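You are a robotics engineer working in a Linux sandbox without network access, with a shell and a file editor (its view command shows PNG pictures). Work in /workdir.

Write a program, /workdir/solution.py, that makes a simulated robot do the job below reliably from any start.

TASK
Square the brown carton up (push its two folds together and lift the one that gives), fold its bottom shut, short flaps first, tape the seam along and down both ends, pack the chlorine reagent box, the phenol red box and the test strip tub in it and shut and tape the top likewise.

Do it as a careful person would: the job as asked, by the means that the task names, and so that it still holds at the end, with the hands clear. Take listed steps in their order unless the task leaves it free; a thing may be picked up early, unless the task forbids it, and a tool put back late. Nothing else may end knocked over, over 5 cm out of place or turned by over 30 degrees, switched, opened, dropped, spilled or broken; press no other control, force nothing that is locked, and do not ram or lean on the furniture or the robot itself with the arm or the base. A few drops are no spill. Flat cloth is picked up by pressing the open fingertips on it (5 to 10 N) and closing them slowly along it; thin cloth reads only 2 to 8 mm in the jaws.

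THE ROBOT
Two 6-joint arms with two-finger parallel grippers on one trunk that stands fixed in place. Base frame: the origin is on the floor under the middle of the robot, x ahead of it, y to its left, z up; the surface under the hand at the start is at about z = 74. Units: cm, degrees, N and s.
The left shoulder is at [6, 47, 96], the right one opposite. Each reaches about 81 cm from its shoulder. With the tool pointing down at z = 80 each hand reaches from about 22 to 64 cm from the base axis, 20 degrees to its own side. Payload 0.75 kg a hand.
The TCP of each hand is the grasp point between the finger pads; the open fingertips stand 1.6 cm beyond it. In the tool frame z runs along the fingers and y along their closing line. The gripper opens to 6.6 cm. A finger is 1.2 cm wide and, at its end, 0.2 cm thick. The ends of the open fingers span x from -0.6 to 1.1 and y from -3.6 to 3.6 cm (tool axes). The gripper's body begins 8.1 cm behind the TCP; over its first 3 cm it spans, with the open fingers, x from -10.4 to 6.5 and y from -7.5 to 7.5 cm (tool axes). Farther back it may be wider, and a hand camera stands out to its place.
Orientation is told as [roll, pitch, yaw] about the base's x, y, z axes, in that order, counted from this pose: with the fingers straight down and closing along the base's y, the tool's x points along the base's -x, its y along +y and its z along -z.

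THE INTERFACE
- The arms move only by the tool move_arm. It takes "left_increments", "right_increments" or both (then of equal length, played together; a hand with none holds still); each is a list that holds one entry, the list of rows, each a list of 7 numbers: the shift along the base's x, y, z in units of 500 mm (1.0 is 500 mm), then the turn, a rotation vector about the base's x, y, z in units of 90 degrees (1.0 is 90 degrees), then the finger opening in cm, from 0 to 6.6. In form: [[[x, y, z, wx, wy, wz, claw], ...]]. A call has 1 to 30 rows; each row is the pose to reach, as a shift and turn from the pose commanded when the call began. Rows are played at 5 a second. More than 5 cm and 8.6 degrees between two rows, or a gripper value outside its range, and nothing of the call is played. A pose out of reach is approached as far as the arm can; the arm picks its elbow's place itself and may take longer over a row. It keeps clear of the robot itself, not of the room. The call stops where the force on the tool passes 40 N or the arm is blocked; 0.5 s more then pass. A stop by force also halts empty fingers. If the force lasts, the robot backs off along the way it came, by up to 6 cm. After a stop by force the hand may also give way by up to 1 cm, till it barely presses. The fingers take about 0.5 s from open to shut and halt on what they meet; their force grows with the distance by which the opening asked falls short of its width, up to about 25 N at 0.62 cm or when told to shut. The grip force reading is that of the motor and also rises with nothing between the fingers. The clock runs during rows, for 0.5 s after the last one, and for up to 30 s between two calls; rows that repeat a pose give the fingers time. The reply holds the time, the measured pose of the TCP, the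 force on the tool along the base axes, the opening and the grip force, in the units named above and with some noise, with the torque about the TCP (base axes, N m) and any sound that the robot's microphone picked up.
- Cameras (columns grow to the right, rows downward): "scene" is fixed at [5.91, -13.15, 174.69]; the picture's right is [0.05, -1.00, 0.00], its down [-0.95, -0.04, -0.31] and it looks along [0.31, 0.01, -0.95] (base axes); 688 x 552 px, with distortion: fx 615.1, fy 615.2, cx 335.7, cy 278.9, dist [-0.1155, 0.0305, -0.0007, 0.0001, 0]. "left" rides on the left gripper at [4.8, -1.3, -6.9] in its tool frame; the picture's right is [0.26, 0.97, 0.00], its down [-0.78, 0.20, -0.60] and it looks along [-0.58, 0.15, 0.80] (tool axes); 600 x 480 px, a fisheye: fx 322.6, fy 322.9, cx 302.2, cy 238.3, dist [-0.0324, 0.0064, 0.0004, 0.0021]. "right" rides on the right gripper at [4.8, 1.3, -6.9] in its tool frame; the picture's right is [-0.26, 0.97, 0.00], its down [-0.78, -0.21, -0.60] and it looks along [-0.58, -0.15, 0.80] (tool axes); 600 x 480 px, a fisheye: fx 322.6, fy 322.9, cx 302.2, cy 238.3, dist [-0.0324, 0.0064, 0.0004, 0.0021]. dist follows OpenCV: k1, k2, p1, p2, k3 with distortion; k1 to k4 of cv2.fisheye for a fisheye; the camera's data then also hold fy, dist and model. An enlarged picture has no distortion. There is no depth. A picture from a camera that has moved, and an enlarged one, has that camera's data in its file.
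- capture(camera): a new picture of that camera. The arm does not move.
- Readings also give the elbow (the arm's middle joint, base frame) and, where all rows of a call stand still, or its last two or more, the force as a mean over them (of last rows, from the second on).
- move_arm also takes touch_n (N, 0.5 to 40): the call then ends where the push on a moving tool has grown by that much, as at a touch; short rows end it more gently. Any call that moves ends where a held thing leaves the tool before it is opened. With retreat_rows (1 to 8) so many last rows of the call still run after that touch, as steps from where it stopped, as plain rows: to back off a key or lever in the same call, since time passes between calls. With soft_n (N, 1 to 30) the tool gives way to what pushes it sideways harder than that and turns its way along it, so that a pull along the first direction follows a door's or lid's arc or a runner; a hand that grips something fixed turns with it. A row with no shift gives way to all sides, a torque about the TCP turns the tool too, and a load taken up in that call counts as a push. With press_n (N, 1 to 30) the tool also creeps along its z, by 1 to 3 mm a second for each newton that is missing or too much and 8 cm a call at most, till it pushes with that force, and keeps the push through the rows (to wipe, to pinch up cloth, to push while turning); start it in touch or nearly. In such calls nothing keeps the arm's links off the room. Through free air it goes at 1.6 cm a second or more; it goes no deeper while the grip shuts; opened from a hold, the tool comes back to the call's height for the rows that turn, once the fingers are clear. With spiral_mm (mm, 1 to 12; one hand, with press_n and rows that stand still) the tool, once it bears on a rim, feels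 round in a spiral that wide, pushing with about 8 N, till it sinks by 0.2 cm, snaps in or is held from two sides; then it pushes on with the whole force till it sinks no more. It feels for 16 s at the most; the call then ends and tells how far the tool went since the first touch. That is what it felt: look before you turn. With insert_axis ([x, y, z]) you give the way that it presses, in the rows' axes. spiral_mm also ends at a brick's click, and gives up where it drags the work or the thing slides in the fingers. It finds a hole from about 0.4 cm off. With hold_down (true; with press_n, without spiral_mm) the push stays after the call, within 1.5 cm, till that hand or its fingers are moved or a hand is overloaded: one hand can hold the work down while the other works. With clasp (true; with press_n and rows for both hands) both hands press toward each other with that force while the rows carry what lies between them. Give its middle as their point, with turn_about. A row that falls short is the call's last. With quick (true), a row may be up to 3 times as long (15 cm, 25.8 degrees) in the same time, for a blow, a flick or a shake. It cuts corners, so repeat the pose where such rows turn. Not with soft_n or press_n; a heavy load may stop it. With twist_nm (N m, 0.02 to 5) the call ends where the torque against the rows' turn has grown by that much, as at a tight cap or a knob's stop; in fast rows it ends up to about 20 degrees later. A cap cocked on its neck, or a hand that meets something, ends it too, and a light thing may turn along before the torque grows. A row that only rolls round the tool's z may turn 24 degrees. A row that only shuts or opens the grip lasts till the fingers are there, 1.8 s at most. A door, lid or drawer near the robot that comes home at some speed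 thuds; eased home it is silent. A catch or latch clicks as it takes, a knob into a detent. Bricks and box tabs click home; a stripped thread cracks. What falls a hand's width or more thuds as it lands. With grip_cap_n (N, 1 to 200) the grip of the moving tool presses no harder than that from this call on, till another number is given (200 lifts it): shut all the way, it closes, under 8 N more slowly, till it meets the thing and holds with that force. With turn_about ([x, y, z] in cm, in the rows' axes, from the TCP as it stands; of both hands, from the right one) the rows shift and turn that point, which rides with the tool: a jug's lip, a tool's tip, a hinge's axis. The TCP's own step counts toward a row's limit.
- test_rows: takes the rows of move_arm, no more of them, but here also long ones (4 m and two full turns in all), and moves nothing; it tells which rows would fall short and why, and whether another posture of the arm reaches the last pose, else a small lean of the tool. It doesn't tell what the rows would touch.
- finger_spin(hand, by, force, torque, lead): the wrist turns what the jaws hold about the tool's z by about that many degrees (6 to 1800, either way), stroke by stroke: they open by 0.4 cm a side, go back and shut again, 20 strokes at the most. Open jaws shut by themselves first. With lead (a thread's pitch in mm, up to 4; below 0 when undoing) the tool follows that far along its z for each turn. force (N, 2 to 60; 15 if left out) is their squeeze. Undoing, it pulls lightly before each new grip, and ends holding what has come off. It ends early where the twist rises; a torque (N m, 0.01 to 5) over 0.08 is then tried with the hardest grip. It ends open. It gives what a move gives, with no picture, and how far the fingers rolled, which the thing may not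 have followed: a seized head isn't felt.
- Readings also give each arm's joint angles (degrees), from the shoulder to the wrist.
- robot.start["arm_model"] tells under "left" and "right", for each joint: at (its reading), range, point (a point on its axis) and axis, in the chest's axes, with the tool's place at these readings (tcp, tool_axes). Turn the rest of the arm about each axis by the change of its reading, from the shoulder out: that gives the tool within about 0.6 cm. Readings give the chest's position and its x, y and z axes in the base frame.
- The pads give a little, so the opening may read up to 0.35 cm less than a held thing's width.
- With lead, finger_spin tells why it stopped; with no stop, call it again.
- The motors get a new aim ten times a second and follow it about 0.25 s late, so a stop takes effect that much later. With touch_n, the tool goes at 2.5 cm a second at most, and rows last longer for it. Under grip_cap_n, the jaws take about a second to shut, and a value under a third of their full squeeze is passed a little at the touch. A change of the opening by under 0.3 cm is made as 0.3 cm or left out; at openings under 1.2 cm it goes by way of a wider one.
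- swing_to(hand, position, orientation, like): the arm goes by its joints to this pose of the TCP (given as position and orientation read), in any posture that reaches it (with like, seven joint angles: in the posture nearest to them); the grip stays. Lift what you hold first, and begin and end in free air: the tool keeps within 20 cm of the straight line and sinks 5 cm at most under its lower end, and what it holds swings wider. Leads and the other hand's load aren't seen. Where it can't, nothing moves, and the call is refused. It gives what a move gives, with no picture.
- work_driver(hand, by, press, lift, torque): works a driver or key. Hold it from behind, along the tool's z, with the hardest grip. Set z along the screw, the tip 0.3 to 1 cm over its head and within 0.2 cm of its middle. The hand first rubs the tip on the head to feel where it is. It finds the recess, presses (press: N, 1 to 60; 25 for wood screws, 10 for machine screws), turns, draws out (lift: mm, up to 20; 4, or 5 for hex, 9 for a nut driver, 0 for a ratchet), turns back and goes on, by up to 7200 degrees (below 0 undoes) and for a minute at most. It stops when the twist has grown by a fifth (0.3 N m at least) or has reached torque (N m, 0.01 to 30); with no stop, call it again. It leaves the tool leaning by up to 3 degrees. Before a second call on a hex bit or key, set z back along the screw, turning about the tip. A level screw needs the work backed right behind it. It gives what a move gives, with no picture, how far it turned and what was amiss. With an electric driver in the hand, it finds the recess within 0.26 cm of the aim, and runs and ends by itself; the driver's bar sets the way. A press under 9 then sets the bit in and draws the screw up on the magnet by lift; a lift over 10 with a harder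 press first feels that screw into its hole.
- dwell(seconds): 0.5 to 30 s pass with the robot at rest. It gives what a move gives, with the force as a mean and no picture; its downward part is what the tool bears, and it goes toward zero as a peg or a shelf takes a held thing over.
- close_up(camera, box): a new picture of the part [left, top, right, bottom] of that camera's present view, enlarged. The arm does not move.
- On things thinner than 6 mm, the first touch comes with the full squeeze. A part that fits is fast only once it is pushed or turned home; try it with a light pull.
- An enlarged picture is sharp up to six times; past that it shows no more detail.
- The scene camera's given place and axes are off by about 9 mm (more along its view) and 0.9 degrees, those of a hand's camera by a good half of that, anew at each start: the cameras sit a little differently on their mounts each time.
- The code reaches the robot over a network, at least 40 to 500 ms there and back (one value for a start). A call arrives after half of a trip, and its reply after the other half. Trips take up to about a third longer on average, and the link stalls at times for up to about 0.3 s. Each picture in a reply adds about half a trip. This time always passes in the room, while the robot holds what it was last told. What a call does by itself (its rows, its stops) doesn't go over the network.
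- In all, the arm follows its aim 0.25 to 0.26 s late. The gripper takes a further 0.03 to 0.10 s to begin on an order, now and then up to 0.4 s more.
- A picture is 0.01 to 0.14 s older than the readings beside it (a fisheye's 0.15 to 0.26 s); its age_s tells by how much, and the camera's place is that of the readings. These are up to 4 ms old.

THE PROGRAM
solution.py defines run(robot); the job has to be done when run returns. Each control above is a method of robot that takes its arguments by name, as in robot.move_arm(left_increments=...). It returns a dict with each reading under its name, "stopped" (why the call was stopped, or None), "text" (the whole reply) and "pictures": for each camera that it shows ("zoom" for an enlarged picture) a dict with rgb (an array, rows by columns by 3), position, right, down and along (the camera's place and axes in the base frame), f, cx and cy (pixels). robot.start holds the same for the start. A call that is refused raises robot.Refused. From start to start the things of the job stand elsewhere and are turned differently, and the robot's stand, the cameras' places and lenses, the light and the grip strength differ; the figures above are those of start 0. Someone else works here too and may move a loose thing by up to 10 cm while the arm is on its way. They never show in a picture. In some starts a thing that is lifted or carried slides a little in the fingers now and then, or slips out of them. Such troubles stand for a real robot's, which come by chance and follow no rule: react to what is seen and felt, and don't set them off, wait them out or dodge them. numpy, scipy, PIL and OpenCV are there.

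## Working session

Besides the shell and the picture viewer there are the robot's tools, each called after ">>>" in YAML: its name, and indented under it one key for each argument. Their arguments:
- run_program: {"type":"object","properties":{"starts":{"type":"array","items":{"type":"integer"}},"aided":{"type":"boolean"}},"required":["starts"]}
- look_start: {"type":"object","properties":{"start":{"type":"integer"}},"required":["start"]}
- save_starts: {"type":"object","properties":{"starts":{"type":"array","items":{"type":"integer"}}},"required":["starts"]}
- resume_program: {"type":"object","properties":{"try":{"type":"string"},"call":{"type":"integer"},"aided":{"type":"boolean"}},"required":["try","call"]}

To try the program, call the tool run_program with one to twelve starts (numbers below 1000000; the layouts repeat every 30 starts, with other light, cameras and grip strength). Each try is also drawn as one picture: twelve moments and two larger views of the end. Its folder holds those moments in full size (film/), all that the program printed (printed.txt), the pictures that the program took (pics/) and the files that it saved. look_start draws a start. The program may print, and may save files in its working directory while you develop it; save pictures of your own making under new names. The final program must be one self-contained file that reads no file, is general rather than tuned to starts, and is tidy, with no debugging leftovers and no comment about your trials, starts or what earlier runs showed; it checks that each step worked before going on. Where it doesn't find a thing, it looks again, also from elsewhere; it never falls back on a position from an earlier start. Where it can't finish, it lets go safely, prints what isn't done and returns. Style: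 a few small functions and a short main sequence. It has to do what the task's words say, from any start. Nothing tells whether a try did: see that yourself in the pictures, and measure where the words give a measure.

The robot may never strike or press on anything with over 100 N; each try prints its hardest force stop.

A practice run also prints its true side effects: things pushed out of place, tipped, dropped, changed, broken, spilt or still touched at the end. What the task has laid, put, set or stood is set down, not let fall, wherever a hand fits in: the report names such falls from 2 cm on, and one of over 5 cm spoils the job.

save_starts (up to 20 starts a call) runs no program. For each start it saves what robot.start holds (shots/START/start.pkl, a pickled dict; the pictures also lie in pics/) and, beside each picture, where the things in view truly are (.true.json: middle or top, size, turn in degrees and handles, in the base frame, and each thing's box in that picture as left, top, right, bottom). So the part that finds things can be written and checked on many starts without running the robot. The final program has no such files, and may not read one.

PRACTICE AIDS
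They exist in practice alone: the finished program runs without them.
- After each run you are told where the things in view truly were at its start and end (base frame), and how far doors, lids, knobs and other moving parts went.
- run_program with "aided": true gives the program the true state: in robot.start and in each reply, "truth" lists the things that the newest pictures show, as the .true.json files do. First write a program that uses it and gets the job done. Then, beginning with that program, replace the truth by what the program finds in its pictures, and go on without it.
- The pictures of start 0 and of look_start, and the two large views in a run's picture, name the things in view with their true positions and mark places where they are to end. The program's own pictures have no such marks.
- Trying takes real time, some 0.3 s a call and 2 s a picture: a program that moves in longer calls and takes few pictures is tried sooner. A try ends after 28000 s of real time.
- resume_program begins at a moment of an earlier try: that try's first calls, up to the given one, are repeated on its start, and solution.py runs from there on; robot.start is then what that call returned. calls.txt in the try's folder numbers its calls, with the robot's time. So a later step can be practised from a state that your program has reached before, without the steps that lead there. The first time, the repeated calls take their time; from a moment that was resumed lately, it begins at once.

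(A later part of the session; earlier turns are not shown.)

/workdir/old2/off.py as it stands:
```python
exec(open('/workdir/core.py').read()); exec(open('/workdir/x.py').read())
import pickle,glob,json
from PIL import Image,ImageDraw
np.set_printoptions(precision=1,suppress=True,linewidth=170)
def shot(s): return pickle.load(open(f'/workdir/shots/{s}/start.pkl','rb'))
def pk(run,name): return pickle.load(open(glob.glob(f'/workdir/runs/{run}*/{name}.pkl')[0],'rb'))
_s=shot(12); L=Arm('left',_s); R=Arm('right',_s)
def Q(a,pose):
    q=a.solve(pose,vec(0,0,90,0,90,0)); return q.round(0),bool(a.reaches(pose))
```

```bash
cd /workdir && cat see.py && cat off.py && cat an20.py
```

```text
# ---------------------------------------------------------------- pictures

CARD, MAGENTA, ORANGE, TEAL, BLUE = (37, 0.075), (-12, 0.08), (33, 0.09), (185, 0.09), (-144, 0.09)  # hue, strength
CORNERS = np.array(list(product((0, 1), repeat=3)), float)
EDGES = np.array([[i, j] for i in range(8) for j in range(i) if np.abs(CORNERS[i] - CORNERS[j]).sum() == 1])
GRID = np.stack(np.meshgrid(np.arange(14, 72, 0.5), np.arange(-85, 50, 0.5), TABLE), -1)[:, :, 0]

# shape(x) gives a thing's blocks for x = (x, y, yaw, ...); the last `blanks` of them hide its tints.
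Model = namedtuple("Model", "shape tints blanks")


def sample(image, pixels):
    """The image's values at an array of pixels (rows x columns x 2)."""
    pixels = pixels.astype(np.float32)
    return cv2.remap(image, pixels[..., 0], pixels[..., 1], cv2.INTER_LINEAR, borderMode=cv2.BORDER_CONSTANT)


def edge_points(blocks):
    ends = blocks[:, EDGES]
    return ends[:, :, :1] + (ends[:, :, 1:] - ends[:, :, :1]) * np.linspace(0, 1, 13)[:, None]


class View:
    """A picture, and where on its carrier the camera sat."""

    def __init__(self, picture, carrier):
        self.lens, self.carrier, self.q = picture, carrier, carrier.q
        p, R = carrier.forward(self.q)
        self.at = R.T @ (picture["position"] - p)
        self.axes = R.T @ np.column_stack([picture["right"], picture["down"], picture["along"]])
        self.colours = self.balanced(cv2.GaussianBlur(picture["rgb"].astype(np.float32), (0, 0), 0.8))
        self.chroma = self.colours / (self.colours.sum(-1, keepdims=True) + 0.2) @ np.column_stack(
            [unit([2, -1, -1]), unit([0, 1, -1])]).astype(np.float32)
        dark = ((self.colours.max(-1) < 0.33) & (norm(self.chroma) < 0.07)).astype(np.uint8)
        self.hidden = cv2.dilate(cv2.erode(dark, np.ones((9, 9))), np.ones((15, 15))) > 0
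        self.scores = {}

    @property
    def pose(self):
        errors = self.carrier.errors
        return within(self.carrier.pose_at(self.q), self.at + errors[:3], turn(errors[3:6]) @ self.axes)

    def project(self, points):
        (p, R), lens, k = self.pose, self.lens, self.lens["dist"]
        x, y, z = np.moveaxis((points - p) @ R, -1, 0)
        if lens["model"] == "fisheye":
            r = np.hypot(x, y) + 1e-9
            t = np.minimum(np.arctan2(r, z), 1.5)
            t = t * (1 + k[0] * t ** 2 + k[1] * t ** 4 + k[2] * t ** 6 + k[3] * t ** 8)
            u, v = x / r * t, y / r * t
        else:
            u, v = x / z, y / z
            r2 = np.minimum(u * u + v * v, 1.5)
            g = 1 + k[0] * r2 + k[1] * r2 ** 2 + k[4] * r2 ** 3
            u, v = (u * g + 2 * k[2] * u * v + k[3] * (r2 + 2 * u * u),
                    v * g + k[2] * (r2 + 2 * v * v) + 2 * k[3] * u * v)
        return np.stack([lens["f"] * u + lens["cx"], lens["fy"] * v + lens["cy"]], -1)

    def shows(self, pixels):
        return ((pixels >= 3) & (pixels < vec(*self.lens["rgb"].shape[1::-1]) - 4)).all(-1)

    def balanced(self, rgb):
        """Colours as shares of those of the bare table."""
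        pixels = self.project(GRID[40:226, 14:88])
        seen = sample(rgb, pixels)[self.shows(pixels)]
        seen = seen[seen.max(1) < 250]
        if len(seen) < 20:
            seen = rgb.reshape(-1, 3)
        return rgb / np.median(seen[seen.min(1) > 0.6 * np.percentile(seen.min(1), 90)], axis=0)

    def score(self, tints):
        """Above 0 where the picture has one of these tints, and not a number on the dark robot."""
        if tints not in self.scores:
            parts = [(self.chroma @ vec(cos(hue), sin(hue)) - strength, self.chroma @ vec(-sin(hue), cos(hue)))
                     for hue, strength in tints]
            score = np.max([along - 2 * np.maximum(np.abs(across) - 0.03, 0) for along, across in parts], axis=0)
            score = cv2.morphologyEx(score.astype(np.float32), cv2.MORPH_CLOSE, np.ones((3, 3)))
            self.scores[tints] = np.where(self.hidden, np.nan, score).astype(np.float32)
        return self.scores[tints]

    def silhouette(self, model, pixels):
        mask = np.zeros(self.hidden.shape, np.uint8)
        for i, one in enumerate(pixels):
            hull = cv2.convexHull((np.clip(one.reshape(-1, 2), -3000, 3000) * 16).astype(np.int32))
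            cv2.fillConvexPoly(mask, hull, 255 * (i < len(pixels) - model.blanks), shift=4)
        return mask

    def agreement(self, model, points):
        """By how much the tinted part of a silhouette outweighs the rest, in square cm."""
        covered = self.score(model.tints)[self.silhouette(model, self.project(points)) > 0]
        scale = norm(points[0, 0, 0] - self.pose[0]) / self.lens["f"]
        return np.nansum(np.sign(covered)) * scale ** 2

    def match(self, model, points, reach):
        """Index, outward normal and pixel of the outline's points, and the way to the tint's nearest border."""
        pixels = self.project(points)
        mask, along = self.silhouette(model, pixels), np.gradient(pixels, axis=2)
        along[:, :, [0, -1]] = 0
        along, pixels = along.reshape(-1, 2), pixels.reshape(-1, 2)
        normals = along[:, ::-1] * (1, -1) / (norm(along)[:, None] + 1e-9)
        sides = sample(mask, pixels[:, None] + normals[:, None] * vec(-1.5, 1.5)[:, None]) / 255
        normals *= np.sign(sides[:, :1] - sides[:, 1:])
        steps = np.arange(-reach - 2, reach + 3)
        lines = pixels[:, None] + normals[:, None] * steps[:, None]
        profile = np.where(self.shows(lines), sample(self.score(model.tints), lines), np.nan)
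        seen = (np.ptp(sides, axis=1) > 0.8) & np.isfinite(profile[:, reach:reach + 5]).all(1)
        profile = profile[seen]
        before, after = profile[:, 2:-3], profile[:, 3:-2]
        border = (before > 0) & (after <= 0) & (profile[:, :-5] > 0) & (profile[:, 5:] < 0)
        ways = np.where(border, steps[2:-3] + before / np.where(border, before - after, 1), 1e3)
        way = ways[np.arange(len(ways)), np.abs(ways).argmin(1)]
        return np.flatnonzero(seen), normals[seen], pixels[seen], way, np.minimum(norm(along)[seen] / 6, 1)


def fit(views, model, guess, spread, reaches=(12, 8, 5, 3, 3)):
    """The x near the guess whose outline suits the views best, and the share of it that each view bears out."""
    x = np.array(guess, float)
    for reach in reaches:
        points = edge_points(model.shape(x))
        matches = [view.match(model, points, reach) for view in views]

        def outline(x):
            points = edge_points(model.shape(x)).reshape(-1, 3)
            return np.concatenate([(view.project(points[index]) * normals).sum(1)
                                   for view, (index, normals, *_) in zip(views, matches)])

        here = outline(x)
        slopes = np.column_stack([(outline(x + step) - here) * 100 for step in np.diag(spread) / 100])
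        ways, worth = (np.concatenate([match[k] for match in matches]) for k in (3, 4))
        step = np.zeros(len(x))
        for _ in range(6):
            weighted = slopes.T * worth / (1 + ((slopes @ step - ways) / (reach / 3)) ** 2) ** 2 / reach ** 2 * 4
            step = np.linalg.solve(weighted @ slopes + np.eye(len(x)), weighted @ ways - (x - guess) / spread)
        x = x + step * spread
    return x, np.array([worth @ (np.abs(ways) < 2.5) / (worth.sum() + 3) for *_, ways, worth in matches])


def climb(views, model, guesses, steps):
    """From the best of the guesses, go by ever finer steps to where the silhouettes agree best."""
    def agreement(x):
        points = edge_points(model.shape(x))[:, :, ::4]
        return sum(view.agreement(model, points) for view in views)

    x = max(guesses, key=agreement)
    best, moves = agreement(x), np.diag(np.array(steps, float))[np.nonzero(steps)]
    for scale in (1, 0.5, 0.25):
        for _ in range(10):
            last = best
            for move in np.vstack([moves, -moves]) * scale:
                value = agreement(x + move)
                if value > best:
                    x, best = x + move, value
            if best == last:
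                break
    return x


def patches(view, tints, height, area):
    """The middles of the tinted patches at this height over the table that have about this area."""
    pixels = view.project(GRID + Z * height)
    tinted = (sample(view.score(tints), pixels) > 0) & view.shows(pixels)
    _, _, stats, middles = cv2.connectedComponentsWithStats(tinted.astype(np.uint8))
    sizes = stats[1:, cv2.CC_STAT_AREA] / 4 / area
    return [GRID[0, 0, :2] + middles[1 + i] / 2 for i in np.argsort(np.abs(np.log(sizes)))[:4] if 0.25 < sizes[i] < 5]


# ---------------------------------------------------------------- shapes

LENGTH, WIDTH, FLAP, CARD_THICKNESS = 22.35, 15.35, 7.5, 0.35  # of the carton, between the middles of its walls


def block(origin, a, b, c):
    """The corners of a block, from one of them and its three edges."""
    return origin + CORNERS @ np.array([a, b, c])


def box(low, high):
    return block(vec(*low), *np.diag(vec(*high) - low))


def drum(x, y, radius, low, high):
    """An upright cylinder, as blocks that cross."""
    bar = box((-radius, -radius * 0.2, low), (radius, radius * 0.2, high))
    return [point((vec(x, y, 0), rot(Z, angle)), bar) for angle in np.arange(0, 180, 22.5)]


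def rigid(blocks, *tints, blanks=0):
    return Model(lambda x: point(on_table(*x[:3]), blocks), tints, blanks)


def lying_shape(x):
    """The carton on its front wall, its bottom towards -x and its end walls raised by the angle x[3]."""
    rise = vec(0, -cos(x[3]), sin(x[3])) * 15.17
    left, right = vec(0, 11.13, 0.175), vec(0, -10.95 - 0.2 * sin(x[3]), 0.175)
    lift, blocks = Z * CARD_THICKNESS * cos(x[3]), []
    for start, way, hinge in ((left, right - left, 5.1), (left + lift, rise, 4.75),
                              (left + lift + rise, right - left, 5.1), (right, rise, 4.75)):
        across, inset = np.cross(unit(way), X) * CARD_THICKNESS, unit(way) * 0.4
        blocks.append(block(start - across / 2 - X * 5.05, X * 10.1, way, across))
        blocks += [block(start - across / 2 + end * hinge + inset, end * (FLAP + 0.05), way - 2 * inset, across)
                   for end in (X, -X)]
    return point(on_table(*x[:3]), blocks)


def standing(hinge):
    """The carton upright, its seam along y; x[3:] are the angles of its short flaps, then of its long ones."""
    def shape(x):
        blocks = [box((-7.85, -11.35, 0), (7.85, 11.35, hinge))]
        for out, angle in zip((Y, -Y, X, -X), x[3:]):
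            short, along = abs(out[1]), np.cross(Z, out)
            half, span = (LENGTH / 2, WIDTH / 2 - 0.4) if short else (WIDTH / 2, LENGTH / 2 - 0.4)
            way, across = Z * cos(angle) - out * sin(angle), (out * cos(angle) + Z * sin(angle)) * CARD_THICKNESS
            start = out * half + Z * (hinge - 0.4 * short) - along * span - across / 2
            blocks.append(block(start, way * FLAP, along * 2 * span, across))
        return point(on_table(*x[:3]), blocks)
    return Model(shape, (CARD,), 0)


def packet(length, width, height, tint):
    """A box whose top is white but for a stripe."""
    return rigid([box((-length / 2, -width / 2, 0), (length / 2, width / 2, height)),
                  box((-length / 2, -width / 2, height), (length / 2, 0.08 * width, height))], tint, blanks=1)


LYING = Model(lying_shape, (CARD,), 0)
CHLORINE, PHENOL, TUB = packet(9.5, 4.8, 3.4, MAGENTA), packet(7.5, 4.4, 3.0, ORANGE), rigid(drum(0, 0, 2.5, 0, 4.5), TEAL)
GUN = rigid([box((-15.35, -2.95, 1.6), (-2.3, -0.45, 4.2)), *drum(4, 0.9, 5.4, 0.6, 5.4)], ORANGE, BLUE)
exec(open('/workdir/core.py').read()); exec(open('/workdir/see.py').read())
import pickle,glob,json,time
from PIL import Image,ImageDraw
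np.set_printoptions(precision=2,suppress=True,linewidth=170)
def shot(s): return pickle.load(open(f'/workdir/shots/{s}/start.pkl','rb'))
def pk(run,name): return pickle.load(open(glob.glob(f'/workdir/runs/{run}*/{name}.pkl')[0],'rb'))
def truth(s):
    k={}
    for f in glob.glob(f'/workdir/shots/{s}/pics/*.true.json'): k.update({t['name']:t for t in json.load(open(f))['things']})
    return k
_s=shot(12); L=Arm('left',_s); R=Arm('right',_s)
def Q(a,pose): return a.solve(pose).round(0),bool(a.reaches(pose))
def overlay(v,model,x,crop=True,size=500,reach=3):
    P=edge_points(model.shape(x)); i,n,p,w,_=v.match(model,P,reach); px=v.project(P).reshape(-1,2)
    lo=np.clip(px.min(0)-15,0,None) if crop else vec(0,0); hi=np.minimum(px.max(0)+15,v.hidden.shape[::-1]) if crop else vec(*v.hidden.shape[::-1])
    d=max(20,(hi-lo).max()); k=size/d; lo=lo.astype(int)
    im=Image.fromarray(v.lens['rgb']).transform((size,size),Image.AFFINE,(1/k,0,lo[0],0,1/k,lo[1]),Image.BICUBIC); D=ImageDraw.Draw(im)
    for a,ww in zip(p,w):
        a=(a+.5-lo)*k; D.ellipse([a[0]-1.3,a[1]-1.3,a[0]+1.3,a[1]+1.3],fill=(0,255,0) if abs(ww)<2.5 else (255,0,0))
    return im
def sheet(ims,cols=4,out='/workdir/v/m.jpg'):
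    w,h=ims[0].size; W=Image.new('RGB',(w*min(cols,len(ims)),h*((len(ims)+cols-1)//cols)))
    for i,im in enumerate(ims): W.paste(im,(i%cols*w,i//cols*h))
    W.save(out,quality=90)
exec(open('off.py').read())
PRI=vec(*[0.35]*3,*[0.35]*3,0.6,0.6,0.6,2,2,2,0.5,0.5,0.5)
def load(s):
    A={'left':Arm('left',_s),'right':Arm('right',_s),'s':Stand()}; V={k:[] for k in A}; k={}
    for f in sorted(glob.glob(f'runs/064_start{s}/*.pkl')):
        n=f.split('/')[-1][:-4].rstrip('0123456789')
        if n not in A: continue
        d=pickle.load(open(f,'rb')); k.update({t['name']:t for t in d['truth']})
        if n!='s': A[n].read(d['last'])
        V[n].append(View(d['pic'],A[n]))
    return A,V,k
def cal(A,views,x0,reaches=(40,30,20,12,8,5,3,3)):
    def shape(x):
        A['left'].errors,A['right'].errors,A['s'].errors=x[3:18],x[18:33],x[33:]
        return lying_shape([*x[:3],2])
    x,sup=fit(views,Model(shape,(CARD,),0),np.r_[x0,np.zeros(36)],np.r_[3,3,5,PRI,PRI,[0.7]*6],reaches); shape(x)
    return x,sup
if __name__=='__main__':
  for s in (12,3,22):
    t0=time.time(); A,V,k=load(s); t=k['brown carton']; print(s,t['centre'],t['yaw']+90,time.time()-t0)
    v=V['s'][0]; P=patches(v,(CARD,),1,900); 
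    x0=climb([v],LYING,[vec(*(p+(rot(Z,a)@Y*7.5)[:2]),a,2) for p in P for a in range(-60,61,20)],(2,2,8,0)); print(P,x0,time.time()-t0)
    x0,sup=fit([v],LYING,x0,(2,2,5,0.01)); print(x0,sup)
    x,sup=cal(A,V['left']+V['right']+V['s'],x0[:3]); print(x[:3],x[3:18],x[18:33],x[33:],sup,time.time()-t0,sep='\n')
    pickle.dump(x,open(f'v/x{s}.pkl','wb'))
```

```bash
cd /workdir && ls old2 && cat old2/x.py && cat dbg.py && cat mk.py && cat dry.py && ls runs | tail -20
```

```text
an10.py
an11.py
an12.py
an13.py
an14.py
an15.py
an16.py
an17.py
an18.py
an4.py
an5.py
an6.py
an7.py
an8.py
an9.py
core.py
dbg.py
dry.py
e20.py
e21.py
e22.py
e23.py
e24.py
e25.py
e26.py
e27.py
e28.py
e29.py
e30.py
e31.py
e32.py
e33.py
e34.py
e35.py
e36.py
e37.py
e38.py
e39.py
e40.py
e41.py
e42.py
e43.py
e44.py
e45.py
mk.py
off.py
see.py
x.py
def press(b,a,d,step=0.35,n=10,lag=0.35):
    """advance till the tool lags by this much more"""
    e0=-a.error@d
    for k in range(n):
        b.shift(a,d*step,hold=1,speed=1)
        if -a.error@d-e0>lag: return True
    return False
def carry(b,a,name,to,yaw=None):
    t=b.known[name]; y=wrap(t['yaw'],180) if 'box' in name else 0; P=np.array(t['centre']); P[2]=76.3
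    b.via(a,(P+Z*12,rot(Z,y)@DOWN,OPEN),(P+Z*4,)); b.go(a,P,speed=1.5,hold=1); b.line('at',a)
    b.go(a,grip=0,hold=4,grip_cap_n=10); b.line('shut',a)
    T=vec(*to,76.3)
    b.via(a,(P+Z*9,),(T+Z*9,rot(Z,y if yaw is None else yaw)@DOWN),(T+Z*2,)); b.go(a,T,speed=1,hold=1)
    b.go(a,grip=OPEN,hold=2,grip_cap_n=200); b.shift(a,Z*12)
def drag(b,Ct,yt,at=(0,-12,0)):
    R=b.right; C,Rz=b.cpose(); P=C+Rz@at
    b.go(R,[P[0],P[1],82],Rz@DOWN,OPEN); b.go(R,[P[0],P[1],76.8],hold=1); press(b,R,-Z); b.line('press',R)
    for k in range(3):
        C,Rz=b.cpose(); dR=rot(Z,yt+90)@Rz.T; p,Q=R.aim
        b.go(R,p+(np.r_[Ct,74.2]+dR@(R.p-C)-R.p)*[1,1,0],dR@Q,speed=1.2,hold=1); b.line('drag',R)
    b.go(R,R.p*[1,1,0]+Z*R.aim[0][2],R.R); b.shift(R,Z*6)
def clasp_pose(a,P,Rz,t,dip,half):
    Q=Rz@rot(X,a.side*dip)@rot(Y,t)@frame(-a.side*Y,x=-Z)
    return P+Rz[:,1]*a.side*(half+0.6*sin(dip))-Q@[0.2,0,1.6],Q
def both(b,f,speed=2.0,grip=None,hold=1,**k):
    rows={a:a.rows_to(*f(a),grip=grip,speed=speed) for a in b.arms}
    n=max(len(r) for r in rows.values())
    rows={a:[(*between(a.aim,r[-1][:2],(i+1)/n),r[-1][2]) for i in range(n)] for a,r in rows.items()}
    return b.play(rows,hold=hold,**k)
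def sweep(b,f,n,hold=1,**k):
    return b.play({a:[(*f(a,(i+1)/n),a.grip) for i in range(n)] for a in b.arms},hold=hold,**k)
def stand(b,along=False):
    """centre on the table and axes of the standing carton"""
    l,r=b.known['brown carton left wall']['centre'],b.known['brown carton right wall']['centre']
    l,r=np.array(l),np.array(r); M=(l+r)/2; M[2]=74; d=l-r
    if d[1]<0 and not along: d=-d
    if along:
        d=rot(Z,90)@d
        if d[1]<0: d=-d
    return M,rot(Z,heading(d)-90)
def track(b,f,steps,gain=0.7,mask=(1,1,1),off=None,cap=3.5):
    off=off or {a:np.zeros(3) for a in b.arms}
    for s in steps:
        both(b,lambda a:(f(a,*s)[0]+off[a],f(a,*s)[1]),speed=1)
        for a in b.arms: off[a]=np.clip(off[a]+gain*(f(a,*s)[0]-a.p)*mask,-cap,cap)
        b.line(str(s)+' '+str((L_:=b.left).p-f(L_,*s)[0])+str(b.right.p-f(b.right,*s)[0]))
    return off
ROLLER=vec(13.75,-4.65,0.1)
def gunR(move,a):
    c,s=cos(a),sin(a); x=-c*Z-s*move; y=-c*move+s*Z
    return np.column_stack([x,y,np.cross(x,y)])
GT=np.column_stack([-Z,Y,X])   # tool axes in the gun frame
def gunpose(b,P,Rg,tilt=0):
    return P+Rg@(b.mem['grip']-ROLLER),Rg@rot(Y,tilt)@GT
def takegun(b):
    R=b.right
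    b.go(R,[42,-55,100],DOWN,OPEN); R.resync(); b.look('right')
    g=b.thing('blue tape gun'); Rg=rot(Z,g['yaw']); G=np.array(g['centre']); P=G+Rg@[-10.5,-1.7,-0.5]
    b.via(R,(P+Z*12,Rg@DOWN),(P+Z*3,)); b.go(R,P,speed=1,hold=1); b.settle(R)
    b.go(R,grip=0,hold=3,grip_cap_n=200)
    b.via(R,*[(P+Rg@[25*(1-cos(a)),0,25*sin(a)+1],) for a in (15,30,45,60)],speed=1.5)
    b.shift(R,Z*10,hold=2); b.go(R,hold=5,grip_cap_n=12); b.go(R,hold=5,grip_cap_n=200)
    b.mem['grip']=vec(-11.9,-1.7,-1.3); b.mem['home']=P,Rg
def gline(b,tag=''):
    g=b.thing('blue tape gun'); R=b.right; o=''
    Rg=R.R@(rot(Y,b.mem.get('tilt',0))@GT).T
    if g:
        o=f"c{(Rg.T@(np.array(g['centre'])-R.p)+b.mem['grip']).round(1)}"
    b.line(f"{tag} {o} ro{(R.p+Rg@(ROLLER-b.mem['grip'])).round(1)}",R)
def gmeas(b):
    """true gun centre in the frame of the wanted gun"""
    g=b.thing('blue tape gun'); R=b.right; Rg=R.R@(rot(Y,b.mem.get('tilt',0))@GT).T
    c=Rg.T@(np.array(g['centre'])-R.p)+b.mem['grip']
    h=Rg.T@(np.array(g['handles'][0])-R.p)+b.mem['grip'] if 'handles' in g else None
    return c,h
def others(b):
    print([ {k:v for k,v in t.items() if k not in('box',)} for t in b.truth if not any(n in t['name'] for n in ('brown carton','box','tub','leaflet'))])
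def gfit(b,tag=''):
    b.look('right'); R=b.right; g=b.thing('blue tape gun')
    c=R.R.T@(np.array(g['centre'])-R.p); h=R.R.T@(np.array(g['handles'][0])-R.p) if 'handles' in g else c*0
    d=c-h
    print(f"[{b.n}] {tag} c{c.round(1)} h{h.round(1)} pitch {np.degrees(np.arctan2(d[2],-d[0])):.0f} side {np.degrees(np.arctan2(d[1],np.hypot(d[0],d[2]))):.0f} w{R.width} F{R.force.round(0)} e{R.error.round(1)} tilt{g['tilt']}")
def gtrue(b):
    """true roller centre in the tool frame, and gun axes in the tool frame (hinge about tool y assumed)"""
    R=b.right; g=b.thing('blue tape gun'); c=R.R.T@(np.array(g['centre'])-R.p); h=R.R.T@(np.array(g['handles'][0])-R.p)
    d=unit(c-h); n=unit(np.cross(d,Y)); n=n if n[2]<0 or abs(n[2])<0.2 else -n
    x=rot(n,-11)@d; y=np.cross(n,x)
    if y[1]<0: y,n=-y,-n; x=rot(n,-11)@d; y=np.cross(n,x)
    G=np.column_stack([x,y,n]); return c+G@ROLLER,G
def gP(b,s,z,lean,y=0):
    M,Rz=b.mem['M']; w,u,_=Rz.T; ro,G=b.mem['ro']
    Rt=gunR(-w,lean)@G.T; return M*[1,1,0]+w*s+u*y+Z*z-Rt@ro,Rt
def gl(b,tag=''):
    R=b.right; t=b.last['text']; snd=[l for l in t.split('\n') if 'sound' in l.lower() or 'heard' in l.lower()]
    b.line(f"{tag} {snd or ''} ro{(R.p+R.R@b.mem['ro'][0]).round(1)}",R)
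def takegun2(b,gx=-8.5):
    R=b.right
    b.swing(R,vec(42,-55,100),DOWN,OPEN); R.resync(); b.look('right')
    g=b.known['blue tape gun']; Rg=rot(Z,g['yaw']); G=np.array(g['centre']); P=G+Rg@[gx,-1.7,-0.7]
    b.via(R,(P+Z*12,Rg@DOWN),(P+Z*4,)); b.settle(R); b.go(R,P,speed=1,hold=1); b.settle(R)
    b.go(R,grip=0,hold=3,grip_cap_n=200); r=15-gx
    b.via(R,*[(P+Rg@[r*(1-cos(a)),0,r*sin(a)+1],) for a in (15,30,45)],speed=1.5)
    R.load=4.4; b.shift(R,Z*14,hold=2); b.mem['home']=P,Rg
def retrue(b,tag=''):
    b.look('right'); ro,G=gtrue(b); b.mem['ro']=ro,G; b.right.tip=ro; R=b.right
    print(f"[{b.n}] {tag} tip{ro.round(1)} pitch {np.degrees(np.arcsin(G[2,0])):.0f} inplane {np.degrees(np.arcsin(G[1,0])):.0f} true roller {(R.p+R.R@ro).round(1)} tilt {b.known['blue tape gun']['tilt']}")
def gS(b):
    M,Rz=b.mem['M']; R=b.right; v=Rz.T@(R.aim[0]+R.aim[1]@R.tip-M*[1,1,0]); return v[0],v[2]
def gl(b,tag=''):
    R=b.right; M,Rz=b.mem['M']; t=b.last['text']; snd=[l for l in t.split('\n') if 'heard' in l.lower()]
    b.line(f"{tag} {snd or ''} ro{(Rz.T@(R.p+R.R@R.tip-M*[1,1,0])).round(1)}",R)
def gP(b,s,z,lean,y=0,side=0):
    M,Rz=b.mem['M']; w,u,_=Rz.T; ro,G=b.mem['ro']
    Rt=gunR(-w,lean)@rot(Y,side or b.mem.get('side',0) or 1e-6)@G.T; return M*[1,1,0]+w*s+u*y+Z*z-Rt@ro,Rt
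def ears(b):
    if hasattr(b,'heard'): return
    b.heard=[]; t=b.take
    def take(r):
        b.heard+=[f'{b.n}:'+l[7:] for l in r.get('text','').split('\n') if l.startswith('heard')]; return t(r)
    b.take=take
def gl(b,tag=''):
    R=b.right; M,Rz=b.mem['M']; ears(b); h=b.heard[:]; b.heard.clear()
    print(f"[{b.n}] {tag} {h or ''} ro{(Rz.T@(R.p+R.R@R.tip-M*[1,1,0])).round(1)} F{R.force.round(0)} w{R.width}")
def gG(b,s,z,le,y=0,speed=1.0,**k):
    """move the roller straight"""
    R=b.right; p1,R1=gP(b,s,z,le,y); a=(R.aim[0]+R.aim[1]@R.tip,R.aim[1]); c=(p1+R1@R.tip,R1)
    n=int(np.ceil(max(0.5,np.linalg.norm(c[0]-a[0])/speed,np.linalg.norm(rotvec(R1@a[1].T))/min(5,4*speed))))
    rows=[between(a,c,(i+1)/n) for i in range(n)]; push=k.pop('push',None)
    return b.play({R:[(p-Q@R.tip,Q,R.grip) for p,Q in rows]},push=None if push is None else {R:push},**k)
def lookfar(b):
    L=b.left; M,Rz=b.mem['M']; w,u,_=Rz.T
    b.go(L,push=0*Z); b.via(L,(L.aim[0]+Z*4,),(L.aim[0]+Z*8+u*20,))
    b.swing(L,vec(51,13,93),frame(vec(-0.2,-1,-0.5),x=X+Z*0.5),hold=1); b.snap('left',at=[47.9,-1,89],half=70)
def lookpose(a,T,z,roll,dist):
    """tool pointing along z, its camera looking at T"""
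    Q=frame(z,x=-X if z[2]<-0.5 else Z)@rot(Z,roll); d=Q@unit([-0.25,0.08*a.side,1])
    return T-d*dist-Q@[4.8,-1.3*a.side,-6.9],Q
def pathok(a,p,Q):
    q=a.joints
    for pp,QQ,_ in a.rows_round(p,Q):
        n=a.solve((pp,QQ))
        if not a.reaches((pp,QQ)) or np.abs(n-q).max()>14 or n[4]<12: return False
        q=n
    return True

# ---- dev helpers
import pickle, copy, base64
from PIL import Image
np.set_printoptions(precision=2,suppress=True,linewidth=170)
class Dev(Rig):
    def __init__(s,robot):
        s.last=robot.start
        if 'left_position' not in s.last: s.last=robot.dwell(seconds=0.5); robot.start=s.last
        Rig.__init__(s,robot); s.truth=s.last.get('truth') or []; s.mem={}; s.log={}; s.base=0; s.shots=0
        if 'STATE' in globals():
            l,r,s.mem,s.base=pickle.loads(base64.b64decode(STATE))
            s.left.__dict__.update(l); s.right.__dict__.update(r); Rig.take(s,s.last)
        s.known=s.mem.setdefault('known',{}); s.known.update({t['name']:t for t in s.truth})
    @property
    def n(s): return s.base+s.robot._n-1
    def note(s):
        s.log[s.n]=pickle.dumps((s.left.__dict__,s.right.__dict__,s.mem,s.n))
    def dump(s): pickle.dump(s.log,open('state.pkl','wb'))
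    def take(s,r):
        Rig.take(s,r)
        if 'left_position' in r: s.last=r
        if 'truth' in r: s.truth=r['truth']; s.mem.setdefault('known',{}).update({t['name']:t for t in s.truth})
        if r.get('stopped'): print(f'[{s.n}] STOP',r['stopped'][:150])
        elif 'short' in r.get('text','') : print(f'[{s.n}] TEXT',[l[:300] for l in r['text'].split('\n') if 'short' in l])
        s.note(); return r
    def play(s,*a,**k):
        for arm,rows in a[0].items():
            q=arm.joints
            for p,R,g in rows:
                q=arm.solve((p,R),q)
                if np.any(q<JOINT_RANGE[:,0]+1) or np.any(q>JOINT_RANGE[:,1]-1) or np.linalg.norm(arm.pose_at(q)[0]-p)>0.1:
                    raise Exception(f'unreachable {arm.name} {p} {q}')
        ok=Rig.play(s,*a,**k); s.note(); return ok
    def snap(s,c,name=None,at=None,half=90):
        p=s.look(c)
        if at is not None:
            u,v=project(p,np.array(at,float))[0]; H,W=p['rgb'].shape[:2]; hv=half*H/W
            u=np.clip(u,half,W-half); v=np.clip(v,hv,H-hv); p=s.zoom(c,[u-half,v-hv,u+half,v+hv])
        if name is None: name=f'a{s.shots:02d}'; s.shots+=1
        s.save(p,name); return p
    def save(s,p,name):
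        Image.fromarray(p['rgb']).save(name+'.png')
        pickle.dump(dict(pic=p,last={k:v for k,v in s.last.items() if k!='pictures'},truth=s.truth,n=s.n),open(name+'.pkl','wb'))
    def thing(s,n):
        for t in s.truth:
            if t['name']==n: return t
    def wait(s,t=0.5): return s.take(s.robot.dwell(seconds=t))
    def line(s,tag='',*arms):
        o=f'[{s.n}] {tag}'
        for a in arms: o+=f" {a.name[0].upper()}{a.p.round(1)} e{a.error.round(2)} F{a.force.round(0)}"+(f" w{a.width}" if a.grip<6.6 else '')
        t=s.thing('brown carton')
        if t: o+=f" C{t['centre']} y{t['yaw']:.0f} t{t['tilt']}"
        fl={}
        for t in s.truth:
            n=t['name'].split()
            if n[0]=='brown' and 'now' in t:
                k=''.join(w[0] for w in n[2:]); fl['W' if k[1]=='w' else k[:2]]=180-t['now'] if k=='bw' else t['now']
        o+=' '+' '.join(f'{k}={v:.0f}' for k,v in sorted(fl.items()) if abs(v)>0.7)
        print(' '.join(o.split()).replace('[ ','[').replace('. ',' ').replace('.]',']'))
    def cpose(s):
        t=s.known['brown carton']; return np.array(t['centre']),rot(Z,t['yaw']+90)
    def test(s,a,p,R,tag=''):
        p0,R_=a.command
        r=s.robot.test_rows(**{a.name+'_increments':[[[*map(float,(np.array(p)-p0)/50),*map(float,rotvec(R@R_.T)/90),float(a.grip)]]]})
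        print('test',tag,np.array(p).round(1),r['text'][:200])
def run(robot):
    b=Dev(robot)
    try: main(b,b.left,b.right)
    finally: b.dump()
#!/usr/bin/env python3
import sys,pickle,base64,glob
a=sys.argv[1:]; st=''
if a[0]=='-r':
    d=glob.glob(f'/workdir/runs/{a[1]}*')[0]; log=pickle.load(open(d+'/state.pkl','rb'))
    st='STATE=%r\n'%base64.b64encode(log[int(a[2])]); a=a[3:]
open('/workdir/solution.py','w').write(''.join(open('/workdir/'+f).read() for f in ['core.py']+a[:-1]+['dbg.py',a[-1]])+st)
import subprocess
print(subprocess.run(['python3','/workdir/dry.py']+(sys.argv[2:4] if st else []),capture_output=True,text=True).stderr[-500:] or 'dry ok')
"""Runs solution.py against a mock that only follows the commands: catches reach and syntax errors."""
import sys,pickle,glob,os,io,contextlib,numpy as np,runpy
g=runpy.run_path('/workdir/solution.py'); g=g['run'].__globals__
run,call=(sys.argv[1],int(sys.argv[2])) if len(sys.argv)>2 else (None,0)
st=pickle.load(open(f'/workdir/shots/{sys.argv[1] if len(sys.argv)==2 else 12}/start.pkl','rb')); known={}
import json
for t in json.load(open(glob.glob(f'/workdir/shots/{sys.argv[1] if len(sys.argv)==2 else 12}/pics/*scene*.true.json')[0]))['things']: known[t['name']]=t
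known.setdefault('blue tape gun',{'name':'blue tape gun','centre':[40.7,-52,76.9],'yaw':-1,'tilt':0,'handles':[[31.5,-53.7,76.9]]})
if run:
    log=pickle.load(open(glob.glob(f'/workdir/runs/{run}*')[0]+'/state.pkl','rb')); known.update(pickle.loads(log[call])[2].get('known',{}))
class Mock:
    Refused=Exception; _n=1
    def __init__(s): s.start=dict(st,truth=list(known.values()))
    def __getattr__(s,n):
        def f(**k):
            s._n+=1
            for v in (k.get('left_increments'),k.get('right_increments')):
                if v:
                    a=np.vstack([np.zeros(7),v[0]]); r=g['Rotation'].from_rotvec(a[:,3:6]*90,degrees=True)
                    assert np.linalg.norm(np.diff(a[:,:3],axis=0),axis=1).max()*50<5 and np.degrees((r[1:]*r[:-1].inv()).magnitude()).max()<8.6,'row too long'
            return dict(s.start,stopped=None,text='',pictures=dict(st['pictures'],zoom=st['pictures']['scene']))
        return f
rd=g['Arm'].read
def read(s,r):
    if not hasattr(s,'aim'): return rd(s,r)
    s.p,s.R=s.aim; s.q=s.joints
g['Arm'].read=read; g['Dev'].save=lambda *a:None; g['Dev'].dump=lambda s:None
if 'gtrue' in g: g['gtrue']=lambda b:(g['vec'](-23,-2.8,2.2),g['rot'](g['Y'],185))
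with contextlib.redirect_stdout(io.StringIO()): g['run'](Mock())
print('dry ok')
049_start12
050_start12
051_start12
052_start12
053_start12
054_start12
055_start12
056_start12
057_start12
058_start12
059_start12
060_start12
061_start12
062_start12
063_start12
064_start12
064_start14
064_start22
064_start3
065_start12
```

```bash
cd /workdir && for n in 36 38 40 41 42 43 44 45; do echo "=== e$n"; cat old2/e$n.py 2>/dev/null; done
```

```text
=== e36
def main(b,L,R):
    P={L:vec(48,36,75.6),R:vec(50,-36,75.6)}
    P[L]=vec(53,30,75.6)
    both(b,lambda a:(P[a]+Z*20,DOWN),speed=3); both(b,lambda a:(P[a]+Z*1,DOWN),speed=3)
    for dz in (0.5,1,1.5,2,2.5): both(b,lambda a:(P[a]-Z*dz,DOWN),hold=2)
    for d,ax,an in [((1.2,0,0),X,0),((-1.2,0,0),X,0),((0,1.2,0),X,0),((0,-1.2,0),X,0),((0,0,0),X,5),((0,0,0),X,-5),((0,0,0),Y,5),((0,0,0),Y,-5),((0,0,0),Z,4),((0,0,0),Z,-4),((0,0,0),Z,0)]:
        both(b,lambda a:(P[a]-Z*2.5+d,rot(ax,an)@DOWN),hold=3)
    both(b,lambda a:(P[a]+Z*10,DOWN),hold=2)
    for k,(p,Q) in enumerate([((40,20,95),rot(X,-40)@DOWN),((30,10,100),rot(X,-80)@DOWN),((45,30,105),rot(Y,-50)@DOWN),((30,40,90),rot(Z,-60)@DOWN),((35,15,88),rot(Z,50)@DOWN)]):
        m=np.diag([1,-1,1.])
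        both(b,lambda a:(vec(*p),Q) if a is L else (m@p,m@Q@m),speed=3,hold=3)
=== e38
def main(b,L,R):
    M,Rz=b.mem['M']; w,u,_=Rz.T; M[1]=-1.15; retrue(b)
    b.go(L,R=rot(w,-3)@L.aim[1],hold=1); b.bear(L,-Z*18); b.line('left',L)
    b.go(R,*gP(b,14,87,10),speed=1); b.settle(R); print(b.bear(R,-w*2.5)); gl(b,'wall'); s,z=gS(b); retrue(b)
    b.go(R,*gP(b,s,91,10),speed=0.5,hold=1); gl(b,'up'); retrue(b)
    top=93.5
    b.go(R,*gP(b,s-0.1,92.6,10),speed=0.4,push=-w*1)
    b.go(R,*gP(b,s-0.9,93.8,10),speed=0.4,push=0*Z)
    b.go(R,*gP(b,10.7,93.9,10),speed=0.4,hold=1); gl(b); b.bear(R,-Z*10); gl(b); retrue(b); top=gS(b)[1]
    b.go(R,*gP(b,7,top,10),speed=0.4,hold=1); gl(b); retrue(b)
    b.go(R,*gP(b,3,top,10),speed=0.4,hold=1); gl(b); retrue(b); b.snap('scene',at=[43,-1,92],half=70)
    b.go(L,push=0*Z); b.via(L,(L.aim[0]+Z*4,),(L.aim[0]+Z*8+u*20,)); b.look('scene'); gl(b,'left off')
    for k,le in ((-3,25),(-9,35)):
        b.go(R,*gP(b,k,top,le),speed=0.4,hold=1); gl(b); retrue(b)
    b.snap('scene',at=[36,-1,92],half=90)
=== e40
def main(b,L,R):
    M,Rz=b.mem['M']; w,u,_=Rz.T; M[1]=-1.45
    b.go(R,*gP(b,-11.5,93.7,48),speed=0.4,hold=1,push=0*Z); gl(b)
    b.go(R,*gP(b,-13,93.3,47),speed=0.4,hold=1); gl(b); retrue(b)
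    b.go(R,*gP(b,-14,91.3,46),speed=0.4,hold=1); gl(b); retrue(b)
    print(b.bear(R,w*5,most=2.5)); gl(b); retrue(b); s,z=gS(b)
    for z in (89,87,85.5):
        b.go(R,*gP(b,s,z,45),speed=0.4,hold=1); gl(b); retrue(b)
    b.snap('right')
    b.go(R,*gP(b,s-1,85.5,44),speed=0.5,push=0*Z); gl(b)
    b.go(R,*gP(b,s-3,88,40),speed=1,hold=1); gl(b)
    b.go(R,*gP(b,s-2,100,30),speed=2,hold=1); gl(b)
    b.go(R,*gP(b,0,102,10,-25),speed=2,hold=1); gl(b)
    b.go(L,push=0*Z); b.via(L,(L.aim[0]+Z*4,),(L.aim[0]+Z*8+u*20,)); b.look('scene'); gl(b,'left off')
    b.snap('scene',at=[25,-1,90],half=57)
    b.swing(L,vec(51,13,93),frame(vec(-0.2,-1,-0.5),x=X+Z*0.5),hold=1); b.snap('left'); b.snap('left',at=[47.9,-1,89],half=70)
=== e41
def main(b,L,R):
    M,Rz=b.mem['M']; w,u,_=Rz.T; b.mem['side']=0; ears(b)
    b.go(R,*gP(b,0,102,3,-25),hold=1); b.go(R,hold=5,grip_cap_n=12); b.go(R,hold=5,grip_cap_n=200); retrue(b)
    Q=Rz@rot(Z,180)@DOWN
    b.swing(L,M-w*8+u*12+Z*26,Q); b.go(L,M-w*8+Z*23,Q,OPEN); b.settle(L); b.bear(L,-Z*18); b.line('left',L)
    b.go(R,*gP(b,9,97,10,-8),speed=2); b.go(R,*gP(b,9,95,10),hold=1); b.settle(R); retrue(b)
    for f,le in ((1.5,10),(3,10),(5,10),(8,10),(8,-10),(8,-18)):
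        b.go(R,*gP(b,9,94.2,le),speed=1,push=0*Z); b.settle(R); b.bear(R,-Z*f); z=gS(b)[1]
        b.go(R,*gP(b,4.5,z,le),speed=0.4,hold=1); gl(b,f'top f{f} lean{le}'); b.go(R,*gP(b,4.5,94.2,le),push=0*Z)
    retrue(b)
    for f,le in ((8,10),):
        b.go(R,*gP(b,14.5,95,le),speed=1.5); b.go(R,*gP(b,14,86,le),speed=1.5); b.settle(R); retrue(b); b.bear(R,-w*2); s=gS(b)[0]
        b.play({R:R.rows_to()*4,L:L.rows_to()*4},push={R:-w*f,L:w*(f-3)-Z*18},hold=1); gl(b); retrue(b); b.line('',L)
        b.go(R,*gP(b,s,91,le),speed=0.4,hold=1); gl(b,f'wall f{f} lean{le}'); retrue(b)
        b.play({R:R.rows_to()*4,L:L.rows_to()*4},push={R:0*w,L:-Z*18},hold=1); b.go(R,*gP(b,14.5,91,le))
=== e42
def main(b,L,R):
    M,Rz=b.mem['M']; w,u,_=Rz.T; b.mem['side']=5; ears(b); M[1]=-1.8
    b.go(R,*gP(b,4.5,96,5),push=0*Z)
    b.go(L,push=0*Z); b.via(L,(L.aim[0]+Z*4,),(L.aim[0]+Z*8+u*22,))
    for le,s0 in ((60,9.5),(72,9.5),(84,9.5),(93,9.5),(-20,-4),(-28,-4)):
        b.go(R,*gP(b,s0,96,le),speed=2); b.settle(R); retrue(b); b.go(R,*gP(b,s0,94.2,le),speed=1);  b.bear(R,-Z*3); z=gS(b)[1]; gl(b,'on')
        b.go(R,*gP(b,s0-5.5,z,le),speed=0.4,hold=1); gl(b,f'top lean{le}'); b.go(R,*gP(b,s0-5.5,96,le),push=0*Z)
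    b.go(R,*gP(b,0,102,3,-25),hold=1); gl(b)
    b.swing(L,vec(40,6,104),frame(vec(1,-0.7,-0.35),x=Z),hold=1); b.snap('left'); t=[t for t in b.truth if 'leaflet' in t['name']]; print(t)
    for dy in (-9,9): b.snap('left',at=np.array(t[0]['centre'])+Y*dy,half=110)
=== e43
def main(b,L,R):
    M,Rz=b.mem['M']; w,u,_=Rz.T; b.mem['side']=4; ears(b); M[1]=-1.8
    gG(b,4.9,95.5,-5,push=0*Z); gG(b,14.5,95.5,12); retrue(b)
    for f in (4,6,8):
        gG(b,14,86.5,8); b.settle(R); retrue(b); gG(b,14,86.5,8); b.settle(R); b.bear(R,-w*2); s=gS(b)[0]; gl(b,'touch')
        b.play({R:R.rows_to()*4,L:L.rows_to()*4},push={R:-w*f,L:w*(f-3)-Z*18},hold=1); retrue(b)
        gG(b,s,86.5,8,hold=2); gl(b,'on'); retrue(b); b.line('',L)
        gG(b,s,91,8,speed=0.4,hold=1); gl(b,f'wall f{f}'); retrue(b)
        b.play({R:R.rows_to()*4,L:L.rows_to()*4},push={R:0*w,L:-Z*18},hold=1); gG(b,14.5,91,8)
    gG(b,14.5,97,15); gG(b,5,100,15,-25,speed=2); gl(b); lookfar(b)
=== e44
def main(b,L,R):
    rng=np.random.default_rng(1); b.look('scene'); C,Rz=b.cpose(); F=C-Rz[:,1]*7.5
    park={L:vec(30,42,108),R:vec(28,-50,108)}
    for a in b.arms: b.swing(a,park[a],DOWN)
    b.snap('scene','s')
    for a in b.arms:
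        k=0
        for t in range(3000):
            z=unit(vec(rng.uniform(-0.5,1.2),-a.side*rng.uniform(-0.5,1.8),-1))
            p,Q=lookpose(a,F+rng.normal(0,3,3)*[1,1,0],z,rng.uniform(-150,150),rng.uniform(24,42))
            if p[2]<86 or p[0]>48 or p[0]<20 or not pathok(a,p,Q): continue
            b.swing(a,p,Q,hold=2,speed=4); b.snap(a.name,f'{a.name}{k:02d}'); k+=1
            if k==14: break
        for p in (park[a],park[a]-Z*8):
            if pathok(a,p,DOWN): b.swing(a,p,DOWN); break
        else: print('no park'); b.shift(a,Y*a.side*20)
=== e45
def main(b,L,R):
    M,Rz=b.mem['M']; w,u,_=Rz.T; M[1]=-1.45; ears(b)
    b.bear(L,-Z*18); b.line('L',L)
    gG(b,-11.5,93.7,48,speed=0.4,hold=1,push=0*Z); gG(b,-13,93.3,47,speed=0.4); gG(b,-14,91.0,46,speed=0.4,hold=1); gl(b); retrue(b)
    for f in (7,10):
        gG(b,-13.6,90.8,45,speed=0.6,hold=1); b.settle(R); retrue(b); gG(b,-13.0,90.8,45,hold=1); retrue(b)
        s=-13
        b.play({R:R.rows_to()*5,L:L.rows_to()*5},push={R:w*f,L:-w*(f-4)-Z*18},hold=1); gl(b,f'on {f}'); retrue(b); b.line('',L)
        for z in (88,85.5):
            gG(b,s,z,44,speed=0.4,hold=1); gl(b); retrue(b)
        b.play({R:R.rows_to()*5,L:L.rows_to()*5},push={R:0*w,L:-Z*18},hold=1); gG(b,-14.5,86,44,hold=1); gl(b,'off')
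    gG(b,-15,89,40); gG(b,-14,100,30,speed=2); gG(b,0,102,10,-25,speed=2,hold=1); gl(b)
    b.go(L,push=0*Z); b.via(L,(L.aim[0]+Z*4,),(L.aim[0]+Z*8+u*20,))
    b.swing(L,vec(20,12,98),frame(vec(0.3,-1,-0.7),x=-X),hold=1); b.snap('left'); b.snap('left',at=[25.3,-1.5,89],half=80)
```

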